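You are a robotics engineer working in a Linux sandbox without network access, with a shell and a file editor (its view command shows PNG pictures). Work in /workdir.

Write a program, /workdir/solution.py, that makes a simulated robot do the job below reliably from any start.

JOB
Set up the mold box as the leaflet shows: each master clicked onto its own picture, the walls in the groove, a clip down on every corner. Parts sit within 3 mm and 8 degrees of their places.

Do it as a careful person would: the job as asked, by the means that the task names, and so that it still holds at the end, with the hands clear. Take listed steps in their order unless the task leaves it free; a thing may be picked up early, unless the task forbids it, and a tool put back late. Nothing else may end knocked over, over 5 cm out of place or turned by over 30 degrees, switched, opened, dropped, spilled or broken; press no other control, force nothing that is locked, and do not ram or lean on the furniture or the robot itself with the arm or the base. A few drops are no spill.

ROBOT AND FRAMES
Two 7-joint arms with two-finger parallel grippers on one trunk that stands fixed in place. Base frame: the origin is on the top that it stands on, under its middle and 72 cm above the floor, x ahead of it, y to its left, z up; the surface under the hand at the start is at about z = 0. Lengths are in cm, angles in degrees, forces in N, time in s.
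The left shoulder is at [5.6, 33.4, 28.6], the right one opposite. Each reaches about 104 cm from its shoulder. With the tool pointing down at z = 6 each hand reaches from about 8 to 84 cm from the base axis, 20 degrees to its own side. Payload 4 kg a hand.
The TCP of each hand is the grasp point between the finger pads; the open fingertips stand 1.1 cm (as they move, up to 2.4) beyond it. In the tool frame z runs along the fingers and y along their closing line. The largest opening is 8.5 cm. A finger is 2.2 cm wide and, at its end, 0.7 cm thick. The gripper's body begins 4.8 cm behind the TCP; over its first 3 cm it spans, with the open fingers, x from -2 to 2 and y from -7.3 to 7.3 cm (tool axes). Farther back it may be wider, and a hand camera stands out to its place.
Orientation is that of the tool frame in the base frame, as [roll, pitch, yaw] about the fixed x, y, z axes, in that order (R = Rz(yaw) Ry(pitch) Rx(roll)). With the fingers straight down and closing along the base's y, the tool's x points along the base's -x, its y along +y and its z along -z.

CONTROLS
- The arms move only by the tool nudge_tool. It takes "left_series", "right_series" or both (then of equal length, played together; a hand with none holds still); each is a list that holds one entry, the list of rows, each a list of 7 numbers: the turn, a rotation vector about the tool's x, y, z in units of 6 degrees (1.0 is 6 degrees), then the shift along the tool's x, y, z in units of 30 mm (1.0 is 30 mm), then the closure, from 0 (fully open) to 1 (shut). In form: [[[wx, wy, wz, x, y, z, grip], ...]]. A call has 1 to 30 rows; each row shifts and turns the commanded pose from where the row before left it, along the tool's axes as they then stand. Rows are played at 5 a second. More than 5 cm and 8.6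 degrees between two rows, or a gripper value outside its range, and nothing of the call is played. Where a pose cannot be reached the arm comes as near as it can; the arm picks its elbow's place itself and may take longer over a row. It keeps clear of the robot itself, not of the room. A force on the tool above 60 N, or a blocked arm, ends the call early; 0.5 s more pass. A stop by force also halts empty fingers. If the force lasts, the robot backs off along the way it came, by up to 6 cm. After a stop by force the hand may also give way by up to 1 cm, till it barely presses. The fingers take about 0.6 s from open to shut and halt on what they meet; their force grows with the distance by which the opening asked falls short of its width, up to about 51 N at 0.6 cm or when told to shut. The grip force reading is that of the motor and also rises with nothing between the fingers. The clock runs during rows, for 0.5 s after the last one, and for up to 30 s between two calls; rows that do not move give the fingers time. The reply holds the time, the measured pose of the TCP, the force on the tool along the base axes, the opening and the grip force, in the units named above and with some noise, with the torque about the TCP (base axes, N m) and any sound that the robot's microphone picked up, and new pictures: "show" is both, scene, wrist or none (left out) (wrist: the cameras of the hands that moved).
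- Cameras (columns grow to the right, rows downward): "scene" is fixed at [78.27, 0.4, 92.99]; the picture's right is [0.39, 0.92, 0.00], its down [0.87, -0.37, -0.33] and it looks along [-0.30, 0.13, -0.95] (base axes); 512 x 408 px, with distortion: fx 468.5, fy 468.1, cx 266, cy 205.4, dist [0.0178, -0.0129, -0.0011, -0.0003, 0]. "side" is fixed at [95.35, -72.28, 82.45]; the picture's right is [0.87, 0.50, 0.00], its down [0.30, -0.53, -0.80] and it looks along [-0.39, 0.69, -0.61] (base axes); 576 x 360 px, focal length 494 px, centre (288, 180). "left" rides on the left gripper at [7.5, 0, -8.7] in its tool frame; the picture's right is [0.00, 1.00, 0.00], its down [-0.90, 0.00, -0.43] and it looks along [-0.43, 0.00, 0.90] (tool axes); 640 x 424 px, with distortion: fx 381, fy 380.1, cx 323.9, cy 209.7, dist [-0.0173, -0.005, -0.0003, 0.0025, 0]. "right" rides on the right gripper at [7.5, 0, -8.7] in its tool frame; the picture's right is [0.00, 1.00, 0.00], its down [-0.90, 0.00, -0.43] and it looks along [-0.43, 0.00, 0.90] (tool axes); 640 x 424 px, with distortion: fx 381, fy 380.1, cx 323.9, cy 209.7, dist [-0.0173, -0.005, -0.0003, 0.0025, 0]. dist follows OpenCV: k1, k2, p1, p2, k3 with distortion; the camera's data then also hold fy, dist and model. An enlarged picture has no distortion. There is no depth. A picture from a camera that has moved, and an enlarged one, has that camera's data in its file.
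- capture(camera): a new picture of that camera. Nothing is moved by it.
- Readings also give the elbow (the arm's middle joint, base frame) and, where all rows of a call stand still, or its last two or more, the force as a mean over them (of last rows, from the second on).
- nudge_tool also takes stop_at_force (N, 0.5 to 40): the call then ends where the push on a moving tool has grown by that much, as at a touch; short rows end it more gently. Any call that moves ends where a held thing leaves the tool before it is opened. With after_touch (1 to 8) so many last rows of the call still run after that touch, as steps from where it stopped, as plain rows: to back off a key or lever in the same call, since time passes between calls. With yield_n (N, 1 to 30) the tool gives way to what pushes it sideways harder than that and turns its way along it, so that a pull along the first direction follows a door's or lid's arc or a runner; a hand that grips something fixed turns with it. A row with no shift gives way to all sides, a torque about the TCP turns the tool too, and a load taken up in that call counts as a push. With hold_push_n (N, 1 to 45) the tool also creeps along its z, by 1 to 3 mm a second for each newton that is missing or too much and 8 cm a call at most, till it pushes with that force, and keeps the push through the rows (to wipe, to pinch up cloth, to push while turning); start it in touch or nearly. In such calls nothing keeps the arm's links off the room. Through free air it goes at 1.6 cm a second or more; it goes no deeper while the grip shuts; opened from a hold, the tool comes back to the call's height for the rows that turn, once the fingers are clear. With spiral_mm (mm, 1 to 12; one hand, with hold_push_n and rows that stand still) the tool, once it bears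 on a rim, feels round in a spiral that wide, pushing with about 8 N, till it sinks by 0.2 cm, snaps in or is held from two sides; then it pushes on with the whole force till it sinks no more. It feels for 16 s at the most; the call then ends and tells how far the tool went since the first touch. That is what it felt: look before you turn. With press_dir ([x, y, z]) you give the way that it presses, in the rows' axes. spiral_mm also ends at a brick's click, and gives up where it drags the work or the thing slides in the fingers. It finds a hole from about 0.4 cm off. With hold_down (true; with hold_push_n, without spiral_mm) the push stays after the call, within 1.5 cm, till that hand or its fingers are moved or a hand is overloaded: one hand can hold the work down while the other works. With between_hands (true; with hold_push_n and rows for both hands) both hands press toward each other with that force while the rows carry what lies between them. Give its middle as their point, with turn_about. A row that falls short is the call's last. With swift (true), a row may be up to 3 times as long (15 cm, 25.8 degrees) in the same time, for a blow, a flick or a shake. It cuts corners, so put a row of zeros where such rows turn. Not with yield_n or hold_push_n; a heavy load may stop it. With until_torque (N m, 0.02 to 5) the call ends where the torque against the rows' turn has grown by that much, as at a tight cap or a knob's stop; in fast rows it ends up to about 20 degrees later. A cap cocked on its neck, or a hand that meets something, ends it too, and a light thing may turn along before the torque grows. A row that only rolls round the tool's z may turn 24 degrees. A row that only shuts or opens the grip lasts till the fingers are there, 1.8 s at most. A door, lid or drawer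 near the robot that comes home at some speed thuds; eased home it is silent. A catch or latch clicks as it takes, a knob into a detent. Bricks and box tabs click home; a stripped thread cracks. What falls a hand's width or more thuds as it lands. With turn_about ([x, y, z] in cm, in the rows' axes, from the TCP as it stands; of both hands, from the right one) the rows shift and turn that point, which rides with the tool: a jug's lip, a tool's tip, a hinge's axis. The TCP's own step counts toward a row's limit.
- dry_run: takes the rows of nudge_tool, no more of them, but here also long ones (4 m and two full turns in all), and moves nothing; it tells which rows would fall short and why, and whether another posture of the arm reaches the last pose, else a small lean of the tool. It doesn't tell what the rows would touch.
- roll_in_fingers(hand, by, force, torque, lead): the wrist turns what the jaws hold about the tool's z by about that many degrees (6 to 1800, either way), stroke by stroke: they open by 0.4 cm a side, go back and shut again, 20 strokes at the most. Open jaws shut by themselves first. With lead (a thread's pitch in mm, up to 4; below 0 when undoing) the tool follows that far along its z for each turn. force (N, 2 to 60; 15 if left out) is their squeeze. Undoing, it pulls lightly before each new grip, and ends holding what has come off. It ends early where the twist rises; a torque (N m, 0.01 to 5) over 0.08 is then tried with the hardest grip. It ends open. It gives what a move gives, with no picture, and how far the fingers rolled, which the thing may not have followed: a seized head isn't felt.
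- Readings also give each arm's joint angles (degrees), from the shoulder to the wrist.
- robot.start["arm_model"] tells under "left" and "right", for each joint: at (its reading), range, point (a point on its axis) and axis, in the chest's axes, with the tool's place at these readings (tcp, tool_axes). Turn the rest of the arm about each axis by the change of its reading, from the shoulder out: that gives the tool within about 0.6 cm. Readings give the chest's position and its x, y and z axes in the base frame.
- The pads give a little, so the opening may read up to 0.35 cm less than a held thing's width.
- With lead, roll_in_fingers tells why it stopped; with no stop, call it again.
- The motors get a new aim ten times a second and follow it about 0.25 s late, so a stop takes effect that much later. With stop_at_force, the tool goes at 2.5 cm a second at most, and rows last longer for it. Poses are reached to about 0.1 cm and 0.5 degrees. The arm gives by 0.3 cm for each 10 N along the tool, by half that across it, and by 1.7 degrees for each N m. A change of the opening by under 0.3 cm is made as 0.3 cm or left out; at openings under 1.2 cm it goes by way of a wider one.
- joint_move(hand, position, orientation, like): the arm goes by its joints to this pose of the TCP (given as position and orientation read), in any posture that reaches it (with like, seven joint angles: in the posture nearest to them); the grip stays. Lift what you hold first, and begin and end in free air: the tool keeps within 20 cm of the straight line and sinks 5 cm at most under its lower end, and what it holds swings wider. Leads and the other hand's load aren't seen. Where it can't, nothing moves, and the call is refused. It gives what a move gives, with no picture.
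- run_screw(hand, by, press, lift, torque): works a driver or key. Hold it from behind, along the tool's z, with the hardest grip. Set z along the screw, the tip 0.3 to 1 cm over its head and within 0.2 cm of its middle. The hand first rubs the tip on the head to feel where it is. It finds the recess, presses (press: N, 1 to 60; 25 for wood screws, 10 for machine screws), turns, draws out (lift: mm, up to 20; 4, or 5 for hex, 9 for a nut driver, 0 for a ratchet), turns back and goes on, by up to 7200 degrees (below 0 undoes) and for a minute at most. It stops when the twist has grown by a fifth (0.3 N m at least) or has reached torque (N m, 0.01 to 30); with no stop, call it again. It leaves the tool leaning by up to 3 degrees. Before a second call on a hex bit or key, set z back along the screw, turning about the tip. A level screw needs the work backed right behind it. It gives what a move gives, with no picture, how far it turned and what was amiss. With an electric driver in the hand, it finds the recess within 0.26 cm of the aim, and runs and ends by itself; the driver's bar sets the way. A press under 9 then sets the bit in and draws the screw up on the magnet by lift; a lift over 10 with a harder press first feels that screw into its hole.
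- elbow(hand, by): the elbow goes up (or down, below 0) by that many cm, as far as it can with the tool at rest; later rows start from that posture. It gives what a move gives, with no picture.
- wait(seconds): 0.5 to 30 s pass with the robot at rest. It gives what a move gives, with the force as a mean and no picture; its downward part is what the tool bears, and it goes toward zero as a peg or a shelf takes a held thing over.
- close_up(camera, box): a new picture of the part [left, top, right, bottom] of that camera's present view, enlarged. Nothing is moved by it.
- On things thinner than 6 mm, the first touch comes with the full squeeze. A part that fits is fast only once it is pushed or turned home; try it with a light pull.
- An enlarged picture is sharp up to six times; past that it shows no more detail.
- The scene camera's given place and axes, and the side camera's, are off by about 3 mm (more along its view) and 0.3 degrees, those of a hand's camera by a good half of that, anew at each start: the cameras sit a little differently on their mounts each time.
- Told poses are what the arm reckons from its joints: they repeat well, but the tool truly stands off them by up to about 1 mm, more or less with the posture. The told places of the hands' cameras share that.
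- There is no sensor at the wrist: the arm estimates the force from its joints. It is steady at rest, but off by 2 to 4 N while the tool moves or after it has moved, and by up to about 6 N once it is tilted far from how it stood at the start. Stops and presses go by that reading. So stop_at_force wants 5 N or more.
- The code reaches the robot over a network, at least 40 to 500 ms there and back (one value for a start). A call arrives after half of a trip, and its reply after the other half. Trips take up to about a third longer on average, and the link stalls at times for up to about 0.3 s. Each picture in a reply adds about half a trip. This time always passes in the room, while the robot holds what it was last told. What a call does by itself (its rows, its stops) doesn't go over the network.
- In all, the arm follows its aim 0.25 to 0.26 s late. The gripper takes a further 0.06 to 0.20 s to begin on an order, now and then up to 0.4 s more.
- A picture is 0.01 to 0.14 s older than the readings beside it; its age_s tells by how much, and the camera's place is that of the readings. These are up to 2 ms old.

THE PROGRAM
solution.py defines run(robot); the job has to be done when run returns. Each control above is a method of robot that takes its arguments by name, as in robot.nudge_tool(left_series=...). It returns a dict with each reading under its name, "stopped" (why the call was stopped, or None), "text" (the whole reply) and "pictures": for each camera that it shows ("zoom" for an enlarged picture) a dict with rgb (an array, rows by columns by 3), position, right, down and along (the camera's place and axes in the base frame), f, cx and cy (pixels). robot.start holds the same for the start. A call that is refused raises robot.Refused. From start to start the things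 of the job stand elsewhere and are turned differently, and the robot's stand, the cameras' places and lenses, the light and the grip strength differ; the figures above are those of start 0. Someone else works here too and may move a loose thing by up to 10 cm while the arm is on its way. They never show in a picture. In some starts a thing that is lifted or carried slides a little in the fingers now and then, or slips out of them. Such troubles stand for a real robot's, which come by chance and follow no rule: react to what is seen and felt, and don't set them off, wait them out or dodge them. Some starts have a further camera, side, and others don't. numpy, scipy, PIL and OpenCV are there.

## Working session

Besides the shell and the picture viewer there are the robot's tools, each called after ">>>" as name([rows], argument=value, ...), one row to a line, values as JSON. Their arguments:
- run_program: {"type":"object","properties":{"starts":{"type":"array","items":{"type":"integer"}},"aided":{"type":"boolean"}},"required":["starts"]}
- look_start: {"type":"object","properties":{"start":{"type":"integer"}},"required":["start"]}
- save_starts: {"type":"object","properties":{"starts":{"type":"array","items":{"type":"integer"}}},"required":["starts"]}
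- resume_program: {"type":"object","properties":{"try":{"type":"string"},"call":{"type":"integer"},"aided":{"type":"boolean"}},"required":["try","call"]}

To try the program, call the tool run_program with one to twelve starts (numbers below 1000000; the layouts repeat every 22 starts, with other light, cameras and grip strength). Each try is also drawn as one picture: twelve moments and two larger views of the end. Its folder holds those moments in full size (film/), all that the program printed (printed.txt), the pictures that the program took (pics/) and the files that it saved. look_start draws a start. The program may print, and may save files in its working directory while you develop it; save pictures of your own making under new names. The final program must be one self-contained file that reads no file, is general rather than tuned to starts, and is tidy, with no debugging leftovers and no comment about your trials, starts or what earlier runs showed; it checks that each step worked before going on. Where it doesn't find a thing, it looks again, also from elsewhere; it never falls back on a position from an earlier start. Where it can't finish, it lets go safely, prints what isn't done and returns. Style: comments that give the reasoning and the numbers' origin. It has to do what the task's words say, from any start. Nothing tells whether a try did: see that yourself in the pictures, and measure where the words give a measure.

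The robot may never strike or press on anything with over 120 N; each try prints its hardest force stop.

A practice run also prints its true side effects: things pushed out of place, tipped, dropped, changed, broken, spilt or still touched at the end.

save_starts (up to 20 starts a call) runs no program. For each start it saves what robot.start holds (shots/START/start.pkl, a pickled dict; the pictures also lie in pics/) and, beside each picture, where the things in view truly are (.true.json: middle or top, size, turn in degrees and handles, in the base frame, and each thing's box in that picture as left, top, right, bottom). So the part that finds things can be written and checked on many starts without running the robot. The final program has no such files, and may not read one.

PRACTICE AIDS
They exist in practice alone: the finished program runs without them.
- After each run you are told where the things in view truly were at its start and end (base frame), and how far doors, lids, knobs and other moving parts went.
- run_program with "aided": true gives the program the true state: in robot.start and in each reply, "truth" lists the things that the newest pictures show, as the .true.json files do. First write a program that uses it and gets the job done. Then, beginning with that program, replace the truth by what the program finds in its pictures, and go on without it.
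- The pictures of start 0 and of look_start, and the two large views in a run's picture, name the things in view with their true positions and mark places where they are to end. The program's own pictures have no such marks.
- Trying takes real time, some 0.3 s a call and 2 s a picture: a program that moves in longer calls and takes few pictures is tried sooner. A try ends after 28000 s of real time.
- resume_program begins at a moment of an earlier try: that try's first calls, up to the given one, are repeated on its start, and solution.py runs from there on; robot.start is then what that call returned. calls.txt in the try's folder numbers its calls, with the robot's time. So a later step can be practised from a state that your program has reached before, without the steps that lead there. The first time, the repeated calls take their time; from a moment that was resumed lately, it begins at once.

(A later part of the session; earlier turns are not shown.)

View /workdir/view/a.png

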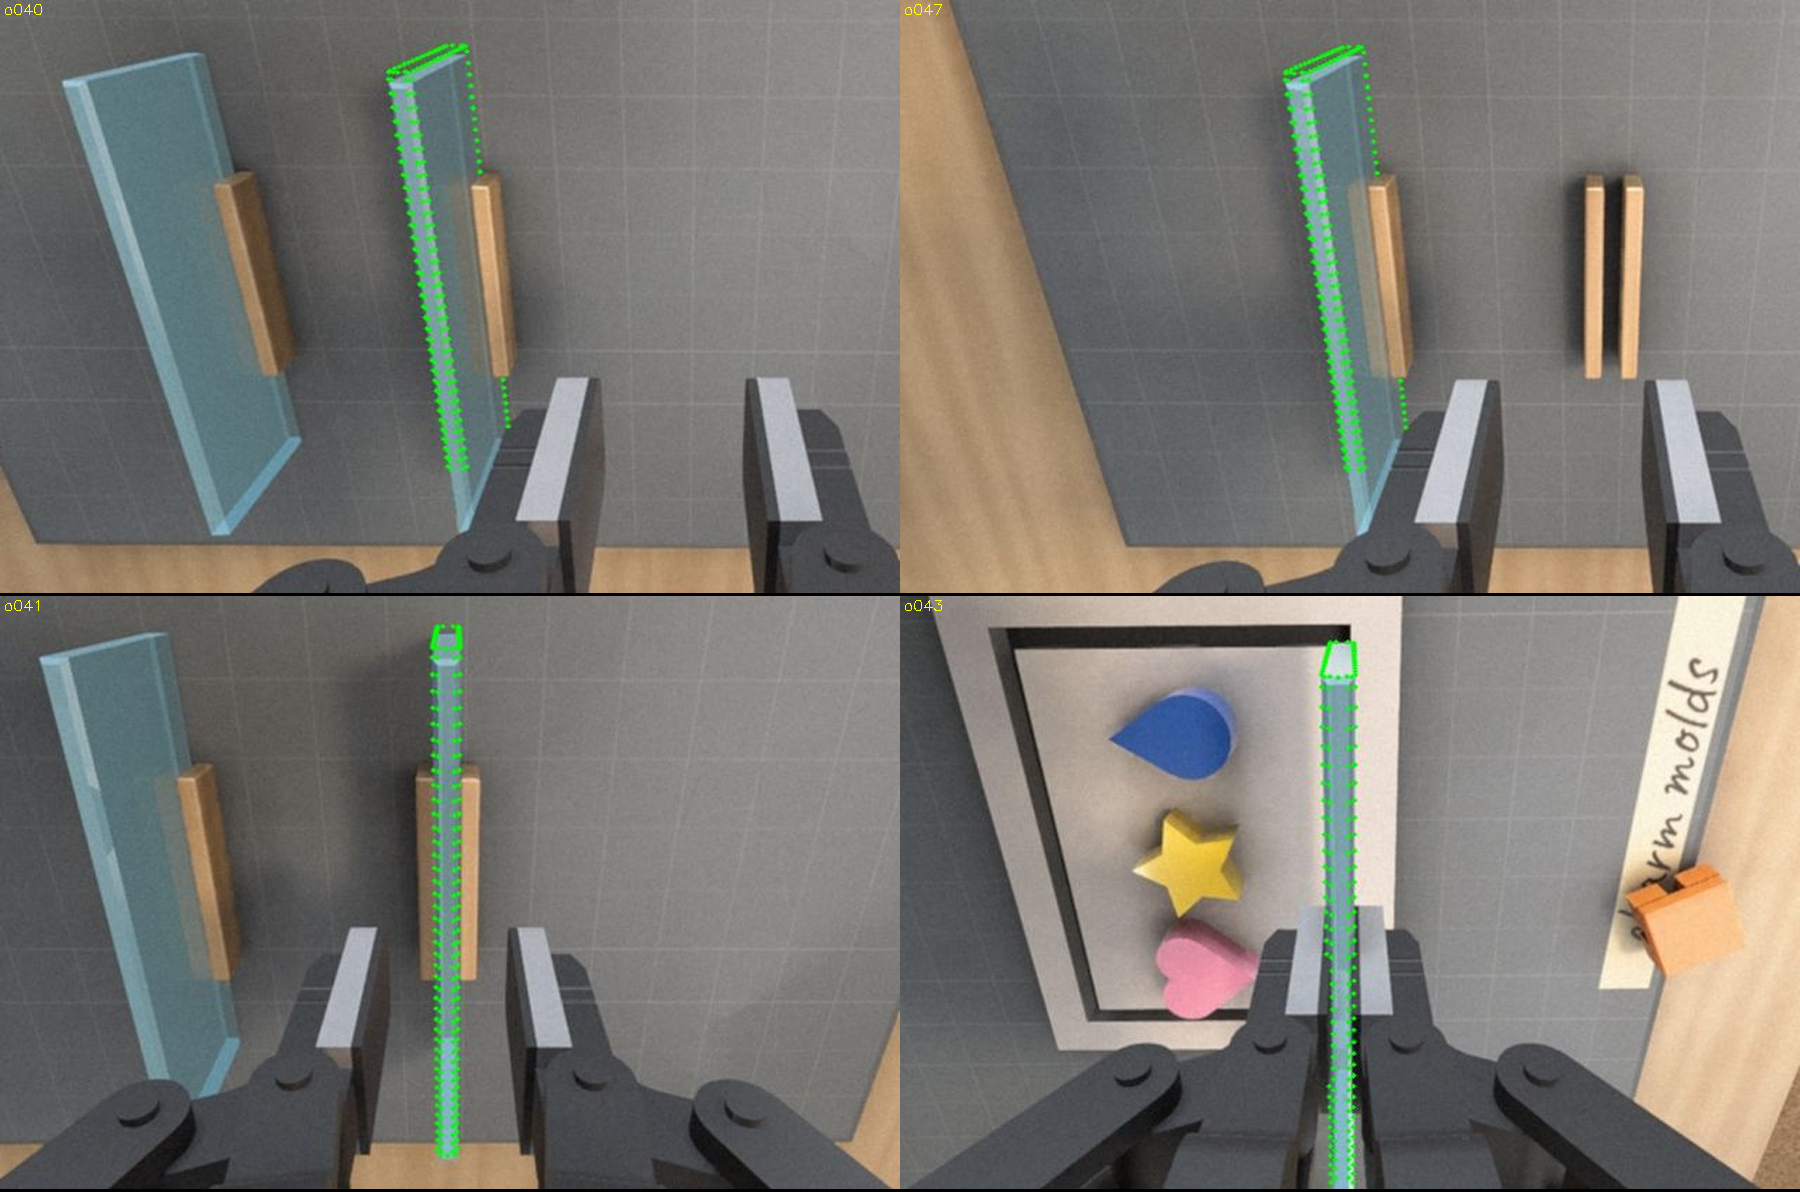

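```bash
cd /workdir && L=runs/016_start3/log.txt; grep -v "sight scene\|spot\|plate scene\|crept" $L | cut -c1-190 | awk '/plan short/{p=1} p' | head -62; grep -n "slipped" -B6 $L | cut -c1-200 | head -12
```

```text
#540 784s plan short wall left 0.41 grip <0.00 0.00 2.64|180.0 0.0 0.0> 0.5 twists 206 225 
#543 794s sight left short wall ((0.79), <44.17 15.58 3.40|0.0 0.0 -0.7>, <0.34 0.10 -0.00|0.0 -0.0 -0.8>) TRUE [44.0, 15.5, 3.4] y180.0 t0 [o142]
#545 796s near 0.87 <44.21 15.54 3.51|0.0 0.0 -0.8> <0.04 -0.04 0.11|0.0 -0.0 -0.1> [o143]
#548 801s gripped 0.48 0.5 36.2 [ 0.7  0.4 -0.6] 
#552 806s plate left [(0.81), (0.81)] 96 <0.10 -0.26 0.00|0.0 0.0 -0.6> [o144]
#553 806s load 0.73 <0.00 -0.00 0.00|-0.0 -0.0 0.1> 0.48 TRUE [48.7, -6.7, 10.6] y-178.0 t0 <49.13 -6.61 10.71|0.3 0.2 1.5> [o145]
#559 820s lowered short wall 0.05 [0.7 1.5 4. ] <0.08 0.10 0.00|-0.0 0.1 0.2>  
#562 824s plate left [(0.81), (0.81)] 84 <0.00 -0.00 0.00|0.0 0.0 -0.1> [o146]
#562 824s SEATED short wall TRUE [48.9, -6.7, 4.0] y-179.0 t0 
#563 824s plan short wall left 0.08 grip <0.00 0.00 2.64|0.0 180.0 0.0> 0.5 twists 196 214 
#566 829s sight left short wall ((0.76), <44.15 22.59 3.40|0.0 -0.0 179.2>, <-0.30 -0.13 -0.00|-0.0 0.0 -0.7>) TRUE [44.0, 22.5, 3.4] y180.0 t0 [o147]
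#568 831s near 0.88 <44.20 22.54 3.53|0.0 -0.0 179.1> <-0.04 0.05 0.13|-0.0 0.0 -0.1> [o148]
#571 836s gripped 0.48 0.5 35.8 [1.4 1.5 2.2] 
#575 841s plate left [(0.87)] 58 <-0.02 0.11 0.00|0.0 0.0 -0.0> [o149]
#576 841s load 0.7 <0.00 -0.00 0.00|-0.0 -0.0 0.1> 0.48 TRUE [48.6, 5.4, 10.6] y-179.0 t0 <48.97 5.38 10.67|-0.0 0.3 -180.0> [o150]
#585 859s lowered short wall 0.1 [-0.1  1.2 -0.9] <0.02 -0.03 0.00|0.0 0.1 -0.2>  
#588 862s plate left [(0.85)] 67 <0.08 0.01 0.00|0.0 0.0 0.3> [o151]
#588 862s SEATED short wall TRUE [48.6, 5.4, 4.0] y-178.0 t0 
#589 862s plan clip left 0.14 grip <0.00 0.00 2.30|127.3 127.3 0.0> 2.6 twists 230 127 
#592 867s sight left clip ((0.86), <34.74 4.49 1.80|-0.0 0.0 -86.8>, <-0.08 0.17 0.00|-0.0 0.0 -0.9>) TRUE [34.7, 4.4, 1.8] y94.0 t0 [o152]
#594 869s near 0.85 <34.82 4.48 1.93|-0.0 0.0 -86.3> <0.02 0.08 0.13|-0.0 -0.0 0.4> [o153]
#603 882s gripped 2.6 2.6 38.6 [ 0.6  1.3 -0.6] 
#604 882s held 0.48 <-0.04 0.10 -0.00|-0.0 0.0 0.6> [o154]
#607 888s plate left [(0.94)] 47 <-0.09 0.01 0.00|0.0 0.0 -0.2> [o155]
#608 888s load0 0.57 <0.03 -0.03 0.00|-0.0 -0.0 0.7> 
#608 888s load 0.88 <-0.59 0.02 0.38|0.3 1.1 0.8> 2.6 TRUE [44.4, 5.6, 9.1] y1.0 t0 <44.56 5.85 8.79|0.5 -1.5 -179.7> [o156]
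#614 898s lowered clip 0.3 [0.4 1.8 0.6] <0.02 -0.03 -0.00|-0.0 -0.0 0.0>  
#620 907s touch [ 0.08  0.02 -0.15] [ 1.7  0.3 -0.8] 
#621 909s press [-0.09  0.09 -0.66] [ 1.4  0.  -0.5] False 
#622 910s press [-0.14  0.08 -0.72] [ 1.4 -0.6  6.2] False 
#623 911s press [-0.13  0.08 -0.74] [ 1.4 -0.3 12.9] False 
#624 912s press [-0.14  0.08 -0.75] [ 1.   0.2 21.2] False 
#625 914s press [-0.15  0.1  -0.76] [ 0.9  0.8 30.1] False 
#626 915s press [-0.18  0.1  -0.77] [ 1.5  0.5 36.8] False 
#627 916s press [-0.2   0.14 -0.81] [ 0.7  0.2 45.8] False 
#628 918s press [-0.3   0.13 -0.8 ] [ 1.   0.7 51.5] False 
#630 921s plate left [(0.95)] 43 <-0.01 -0.01 0.00|0.0 0.0 0.1> [o157]
#630 921s SEATED clip TRUE [38.3, 4.8, 1.8] y173.0 t180 
#632 925s plan clip right 0.3 grip <0.00 0.00 2.30|0.0 180.0 0.0> 2.6 twists 224 214 
#635 932s sight right clip ((0.87), <34.35 9.43 1.80|0.0 -0.0 -167.5>, <0.02 -0.04 -0.00|-0.0 -0.0 0.3>) TRUE [34.5, 9.4, 1.8] y-78.0 t0 [o158]
#637 934s near 0.83 <34.40 9.43 1.92|0.0 -0.0 -167.5> <-0.05 0.00 0.12|0.0 0.0 0.1> [o159]
#641 940s gripped 2.6 2.6 38.7 [-1.1  0.6 -0.1] 
#642 940s held 0.51 <0.05 -0.06 -0.00|-0.0 0.0 -0.5> [o160]
#645 944s plate right [(0.98)] 62 <0.03 0.16 0.00|0.0 0.0 0.7> [o161]
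#646 944s load0 0.49 <-0.02 -0.01 0.00|0.0 0.0 2.7> 
#646 944s load 0.88 <0.10 0.05 0.34|0.6 0.9 -0.0> 2.6 TRUE [44.8, -6.7, 9.1] y-89.0 t0 <44.53 -6.71 8.89|1.6 1.0 -179.0> [o162]
#655 958s lowered clip 0.25 [-2.2  0.5 -0.2] <0.03 -0.02 -0.00|-0.1 0.1 0.0>  
#661 968s touch [-0.01  0.04 -0.21] [-2.4 -0.7 -0.5] 
#662 969s press [-0.16 -0.08 -0.65] [-1.7  0.4  0. ] False 
#663 970s press [-0.14 -0.17 -0.67] [-2.4 -0.8  8.2] False 
#664 972s press [-0.16 -0.13 -0.69] [-1.   0.2 15.2] False 
#665 973s press [-0.16 -0.14 -0.7 ] [-2.5  0.7 24. ] False 
#666 974s press [-0.18 -0.14 -0.72] [-2.   0.6 32. ] False 
#667 976s press [-0.22 -0.14 -0.74] [-1.9  0.3 41.2] False 
#668 977s press [-0.23 -0.14 -0.74] [-2.8 -0.8 49.1] False 
#669 978s press [-0.23 -0.15 -0.75] [-2.9 -0.5 52.8] False 
#671 981s plate right [(0.97)] 43 <0.03 -0.03 0.00|0.0 0.0 0.1> [o163]
#671 981s SEATED clip TRUE [38.2, -6.8, 1.8] y-93.0 t0 
#672 981s plan clip right 0.76 grip <0.00 0.00 2.30|0.0 180.0 0.0> 2.6 twists 181 208 
#675 986s sight right clip ((0.88), <64.33 -3.20 1.80|-0.0 0.0 -153.3>, <-0.02 0.05 -0.00|-0.0 -0.0 -0.1>) TRUE [64.5, -3.2, 1.8] y-63.0 t0 [o164]
#677 988s near 0.84 <64.36 -3.21 1.86|-0.0 0.0 -153.3> <-0.03 0.02 0.06|-0.0 0.0 -0.0> [o165]
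#681 994s gripped 2.6 2.6 38.6 [-1.8 -0.4  0.8] 
180-#325 519s sight right long wall ((0.72), <50.33 -18.94 3.40|0.0 0.0 90.1>, <0.18 -0.01 0.00|0.0 0.0 0.0>) TRUE [50.4, -19.2, 3.4] y90.0 t0 [o081]
181-#327 521s crept <-0.11 -0.10 -0.00|0.1 0.1 0.0> 
182-#327 521s near 0.71 <50.38 -18.92 3.57|0.0 0.0 90.1> <0.02 -0.06 0.17|-0.0 0.0 0.0> [o082]
183-#331 528s gripped 0.48 0.5 36.5 [-1.3 -0.1 -0.2] 
184-#332 528s crept <-0.13 -0.09 -0.03|0.1 0.0 -0.0> 
185-#333 530s   > nudge_tool {} [stopped in row 6 (right hand): the held thing left the tool; the commanded pose is now the] 
186:#333 530s SETBACK the long wall slipped in the fingers [(0.0, ), (0.0, stopped in row 6 (right hand): the held thing left the tool; the comma)] 
```

```bash
cd /workdir && ls && ls src dev runs && wc -l src/*.py && cat src/00_head.py src/10_pose.py src/20_shapes.py
```

```text
dev
pics
runs
shots
solution.py
src
start0
view
dev:
build.sh
c1.py
cal7.pkl
data.py
debug.py
e1.py
e2.py
e3.py
e4.py
e5.py
e6.py
ed.py
lib.py
looks.pkl
m
meas.py
meas2.py
meas3.py
mont.py
summ.py
summ2.py
t1.py
t2.py
t3.py
t4.py
t5.py
t6.py
t7.py
t8.py
util.py
x_lib.py

runs:
003_start0
004_start1
005_start2
006_start2
007_start2
008_start2
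009_start2
010_start40
010_start41
011_start40
011_start41
012_start42
012_start43
012_start44
012_start45
012_start46
012_start47
012_start48
012_start49
012_start50
012_start51
013_start52
013_start53
013_start54
013_start55
013_start56
013_start57
013_start58
013_start59
013_start60
013_start61
013_start65
014_start2
015_start0
015_start3
016_start3
016_start8

src:
00_head.py
10_pose.py
20_shapes.py
30_vision.py
40_robot.py
50_bench.py
60_grips.py
70_survey.py
80_job.py
   11 src/00_head.py
  113 src/10_pose.py
  173 src/20_shapes.py
  270 src/30_vision.py
  213 src/40_robot.py
  145 src/50_bench.py
   71 src/60_grips.py
  190 src/70_survey.py
  440 src/80_job.py
 1626 total
"""Set up the mold box: masters onto their pegs, walls into the groove, clips on the corners.

Everything is located by fitting the edges of small 3-D models to pictures. Lengths are in
cm and angles in degrees; a part's frame sits in its middle, with z up when it is upright.
"""
import itertools

import cv2
import numpy as np
from scipy.spatial.transform import Rotation


# ---------------------------------------------------------------------------------- poses

X, Y, Z = np.eye(3)
DOWN = np.diag([-1.0, 1.0, -1.0])  # the tool's axes with the fingers down, closing along y


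def unit(v):
    return v / np.maximum(np.linalg.norm(v, axis=-1, keepdims=True), 1e-12)


def turn(vector):
    """The rotation matrix of a rotation vector in degrees."""
    return Rotation.from_rotvec(vector, degrees=True).as_matrix()


def turn_vector(R):
    return Rotation.from_matrix(R).as_rotvec(degrees=True)


def angle_between(a, b):
    return np.degrees(np.arccos(np.clip(unit(a) @ unit(b), -1, 1)))


def swing(a, b):
    """The rotation vector that takes direction a to direction b by the shortest way."""
    axis = np.cross(a, b)
    if np.linalg.norm(axis) < 1e-9:
        axis = np.cross(a, X if abs(unit(a)[0]) < 0.9 else Y)
    return unit(axis) * angle_between(a, b)


def heading(v):
    return np.degrees(np.arctan2(v[1], v[0]))


class Pose:
    """A rigid placement; a @ b chains two of them, and pose(points) maps points."""

    def __init__(self, p=(0, 0, 0), R=np.eye(3)):
        self.p, self.R = np.array(p, float), np.array(R, float)

    def __matmul__(self, other):
        return Pose(self(other.p), self.R @ other.R)

    def __call__(self, points):
        return np.asarray(points, float) @ self.R.T + self.p

    def inverse(self):
        return Pose(-self.R.T @ self.p, self.R.T)

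    def shifted(self, step):
        return Pose(self.p + step, self.R)

    def raised(self, height):
        """The pose, lifted to this height if it is lower."""
        return self.shifted(max(height - self.p[2], 0) * Z)

    def tilt(self):
        return angle_between(self.R[:, 2], Z)

    def levelled(self):
        return Pose(self.p, turn(swing(self.R[:, 2], Z)) @ self.R)


def flat(x, y, z, yaw=0.0):
    return Pose((x, y, z), turn(yaw * Z))


def turned(a, b):
    """The angle between two poses."""
    return np.degrees(np.arccos(np.clip((np.trace(a.R.T @ b.R) - 1) / 2, -1, 1)))


class Box:
    """An oriented box, as an obstacle or as something that hides edges."""

    def __init__(self, pose, half):
        self.pose, self.half = pose, np.array(half, float)

    @staticmethod
    def between(low, high):
        low, high = np.array(low, float), np.array(high, float)
        return Box(Pose((low + high) / 2), abs(high - low) / 2)

    def moved(self, pose):
        return Box(pose @ self.pose, self.half)

    def hides(self, points, eye):
        """For each point, whether the box cuts its line of sight from the eye."""
        back = self.pose.inverse()
        start = back(eye)
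        ray = back(points) - start
        ray[abs(ray) < 1e-9] = 1e-9
        a, b = (-self.half - start) / ray, (self.half - start) / ray
        enter, leave = np.minimum(a, b).max(1), np.maximum(a, b).min(1)
        return (enter < leave) & (enter < 1) & (leave > 0)


def moved(boxes, pose):
    return [box.moved(pose) for box in boxes]


def gap(ours, theirs):
    """A lower bound of the least distance between two sets of boxes (separating axes)."""
    Ra, pa, ha = (np.array(v)[:, None] for v in zip(*[(b.pose.R.T, b.pose.p, b.half) for b in ours]))
    Rb, pb, hb = (np.array(v)[None] for v in zip(*[(b.pose.R.T, b.pose.p, b.half) for b in theirs]))
    Ra, Rb = np.broadcast_arrays(Ra, Rb)
    crossed = np.cross(Ra[:, :, :, None], Rb[:, :, None]).reshape(*Ra.shape[:2], 9, 3)
    axes = np.concatenate([Ra, Rb, unit(crossed + 1e-9 * Z)], axis=2)
    reach = sum((abs(axes @ R.swapaxes(2, 3)) * h[:, :, None]).sum(3) for R, h in ((Ra, ha), (Rb, hb)))
    return (abs(axes @ (pb - pa)[..., None])[..., 0] - reach).max(2).min()


# --------------------------------------------------------------------------------- models
# All sizes were measured in enlarged pictures from a calibrated hand camera.

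BOARD_HALF, BOARD_TOP = (30, 16), 1.0  # the board lies on the table, whose top is z = 0
PLATE_HALF, PLATE_TOP = (7.5, 5.75), 2.4
GROOVE_X, GROOVE_Y = 6.0, 4.25  # the groove's middle lines
GROOVE_HALF, GROOVE_DEPTH = 0.27, 0.8
PEG_X = {"heart": -3.7, "star": 0.0, "drop": 3.7}
PEG_HEIGHT = 0.5
SOCKET_HALF = 0.315
MASTER_HALF = 0.55
WALL_HALF = 2.4
CLIP_HALF, CLIP_SLOT = 0.8, 1.0  # half its height; the depth of its crossed slots


def rectangle(a, b, centre=(0, 0)):
    return np.array([(a, b), (-a, b), (-a, -b), (a, -b)], float) + centre


def arc(centre, radius, start, end):
    a = np.radians(np.linspace(start, end, int(abs(end - start) / 14) + 1))
    return np.c_[np.cos(a), np.sin(a)] * radius + centre


def heart_outline():
    lobe = arc((0.69, 0.535), 0.815, -41.0, 147.8)
    return np.vstack([[(0, -1.5)], lobe, lobe[-2::-1] * (-1, 1)])


def star_outline():
    a = np.radians(90 + 36 * np.arange(10))
    return np.c_[np.cos(a), np.sin(a)] * np.tile([1.58, 0.845], 5)[:, None]


def drop_outline():
    return np.vstack([[(0, 1.6)], arc((0, -0.4), 1.08, 147.3, 392.7)])


def ring(outline, z):
    return np.c_[outline, np.full(len(outline), z)]


def loft(*rings):
    """The edges (start, end, normal, normal) of a solid through rings that run anticlockwise
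    and are listed from the bottom up."""
    n = len(rings[0])
    sides = [unit(np.cross(np.roll(a, -1, 0) - a, b - a)) for a, b in zip(rings, rings[1:])]
    faces = [np.tile(-Z, (n, 1)), *sides, np.tile(Z, (n, 1))]
    edges = []
    for k, a in enumerate(rings):
        edges += zip(a, np.roll(a, -1, 0), faces[k], faces[k + 1])
    for a, b, side in zip(rings, rings[1:], sides):
        edges += zip(a, b, side, np.roll(side, 1, 0))
    return edges


def drawn(outline, z, normal=Z):
    """The edges of a figure in a level face."""
    points = ring(outline, z)
    return [(a, b, normal, normal) for a, b in zip(points, np.roll(points, -1, 0))]


class Shape:
    """Points along a thing's edges, and the prisms (outline, bottom, top) that it is made of."""

    CELL = 0.04  # the grid on which the thing hides its own edges
    ROUND = np.cos(np.radians(25))  # faces that meet at a flatter angle form a curved side

    def __init__(self, edges, prisms=(), spacing=0.15, symmetry=(np.eye(3),)):
        rows = []
        for a, b, n1, n2 in edges:
            length = np.linalg.norm(b - a)
            count = max(1, round(length / spacing))
            rows += [(a + (b - a) * (i + 0.5) / count, (b - a) / length, n1, n2, length / count)
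                     for i in range(count)]
        self.points, self.tangents, self.n1, self.n2, self.lengths = map(np.array, zip(*rows))
        meet = (self.n1 * self.n2).sum(1)
        self.curved = (meet > self.ROUND) & (meet < 0.9999)
        self.corners = np.array([p for edge in edges for p in edge[:2]])
        self.box = Box.between(self.corners.min(0), self.corners.max(0))
        self.radius = np.linalg.norm(self.corners, axis=1).max()
        self.symmetry = symmetry
        self.solid = None
        if prisms:
            self.cells = int(self.radius / self.CELL) + 2
            self.solid = np.zeros((2 * self.cells,) * 3, bool)
            for outline, bottom, top in prisms:
                layer = np.zeros(self.solid.shape[:2], np.uint8)
                cv2.fillPoly(layer, [self.cell(outline)[:, ::-1].astype(np.int32)], 1)
                # Shrunk by a cell, so that a face doesn't hide its own edges.
                layer = cv2.erode(layer, np.ones((3, 3), np.uint8)) > 0
                self.solid[layer, self.cell(bottom) + 1:self.cell(top)] = True

    def cell(self, points):
        return np.clip(np.floor(np.divide(points, self.CELL)).astype(int) + self.cells,
                       0, 2 * self.cells - 1)

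    def visible(self, eye):
        """Which edge points show from an eye given in the thing's frame."""
        rays = unit(eye - self.points)
        a, b = (rays * self.n1).sum(1), (rays * self.n2).sum(1)
        seen = np.where(self.curved, a * b < 0, np.maximum(a, b) > 0.02)
        if self.solid is not None:
            steps = np.arange(0.1, 1.5 * self.radius, 0.14)[:, None, None]
            seen[seen] = ~self.solid[tuple(self.cell(self.points[seen] + steps * rays[seen]).T)].any(1)
        return seen

    def lowest(self, pose):
        return pose(self.corners)[:, 2].min()

    def nearest_twin(self, pose, other):
        """Of the poses in which the thing looks the same, the one turned most like the other."""
        return max((Pose(pose.p, pose.R @ S) for S in self.symmetry),
                   key=lambda twin: np.trace(twin.R.T @ other.R))


def turns_about_z(count):
    return [turn(360 / count * i * Z) for i in range(count)]


def master_shape(outline, socket=True, symmetry=1):
    edges = loft(ring(outline, -MASTER_HALF), ring(outline, MASTER_HALF))
    if socket:
        edges += drawn(rectangle(SOCKET_HALF, SOCKET_HALF), -MASTER_HALF, -Z)
    return Shape(edges, [(outline, -MASTER_HALF, MASTER_HALF)], symmetry=turns_about_z(symmetry))


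def clip_shape():
    """A square cap with rounded edges, on four chamfered legs."""
    roof = CLIP_SLOT - CLIP_HALF
    edges = loft(ring(rectangle(1.28, 1.28), roof), ring(rectangle(1.28, 1.28), CLIP_HALF - 0.03))
    prisms = [(rectangle(1.3, 1.3), roof, CLIP_HALF)]
    for centre in rectangle(0.79, 0.79):
        leg = rectangle(0.51, 0.51, centre)
        foot = rectangle(0.31, 0.31, centre)
        edges += [edge for edge in loft(ring(foot, -CLIP_HALF), ring(leg, 0.2 - CLIP_HALF), ring(leg, roof))
                  if edge[3][2] < 0.5]  # but not the leg's top, which lies against the cap
        prisms += [(leg, 0.2 - CLIP_HALF, roof), (foot, -CLIP_HALF, 0)]
    return Shape(edges, prisms, symmetry=turns_about_z(4))


def wall_shape(half_length):
    """A pane 5 mm thick, chamfered all round at the bottom and along its sides at the top."""
    levels = [(half_length - 0.15, 0.1, -WALL_HALF), (half_length, 0.25, 0.15 - WALL_HALF),
              (half_length, 0.25, WALL_HALF - 0.1), (half_length, 0.15, WALL_HALF)]
    return Shape(loft(*[ring(rectangle(a, b), z) for a, b, z in levels]), spacing=0.3,
                 symmetry=turns_about_z(2))


def plate_shape():
    """The rim, both lips of the groove and the three pictures; the frame is in the top face."""
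    edges = drawn(rectangle(*PLATE_HALF), 0)
    for lip in (-GROOVE_HALF, GROOVE_HALF):
        edges += drawn(rectangle(GROOVE_X + lip, GROOVE_Y + lip), 0)
    for name, outline in OUTLINES.items():
        edges += drawn(0.985 * outline + (PEG_X[name], 0), 0)
    return Shape(edges, spacing=0.3)


OUTLINES = {"heart": heart_outline(), "star": star_outline(), "drop": drop_outline()}
SHAPES = {
    "heart": master_shape(OUTLINES["heart"]),
    "star": master_shape(OUTLINES["star"], symmetry=5),
    "drop": master_shape(OUTLINES["drop"]),
    "clip": clip_shape(),
    "long wall": wall_shape(6.25),
    "short wall": wall_shape(3.95),
}
PLATE = plate_shape()
SOCKET = Shape(drawn(rectangle(SOCKET_HALF, SOCKET_HALF), -MASTER_HALF, -Z), spacing=0.05)
BOARD = Shape(loft(*[ring(rectangle(*BOARD_HALF), z) for z in (-BOARD_TOP, 0)]), spacing=1.5)
```

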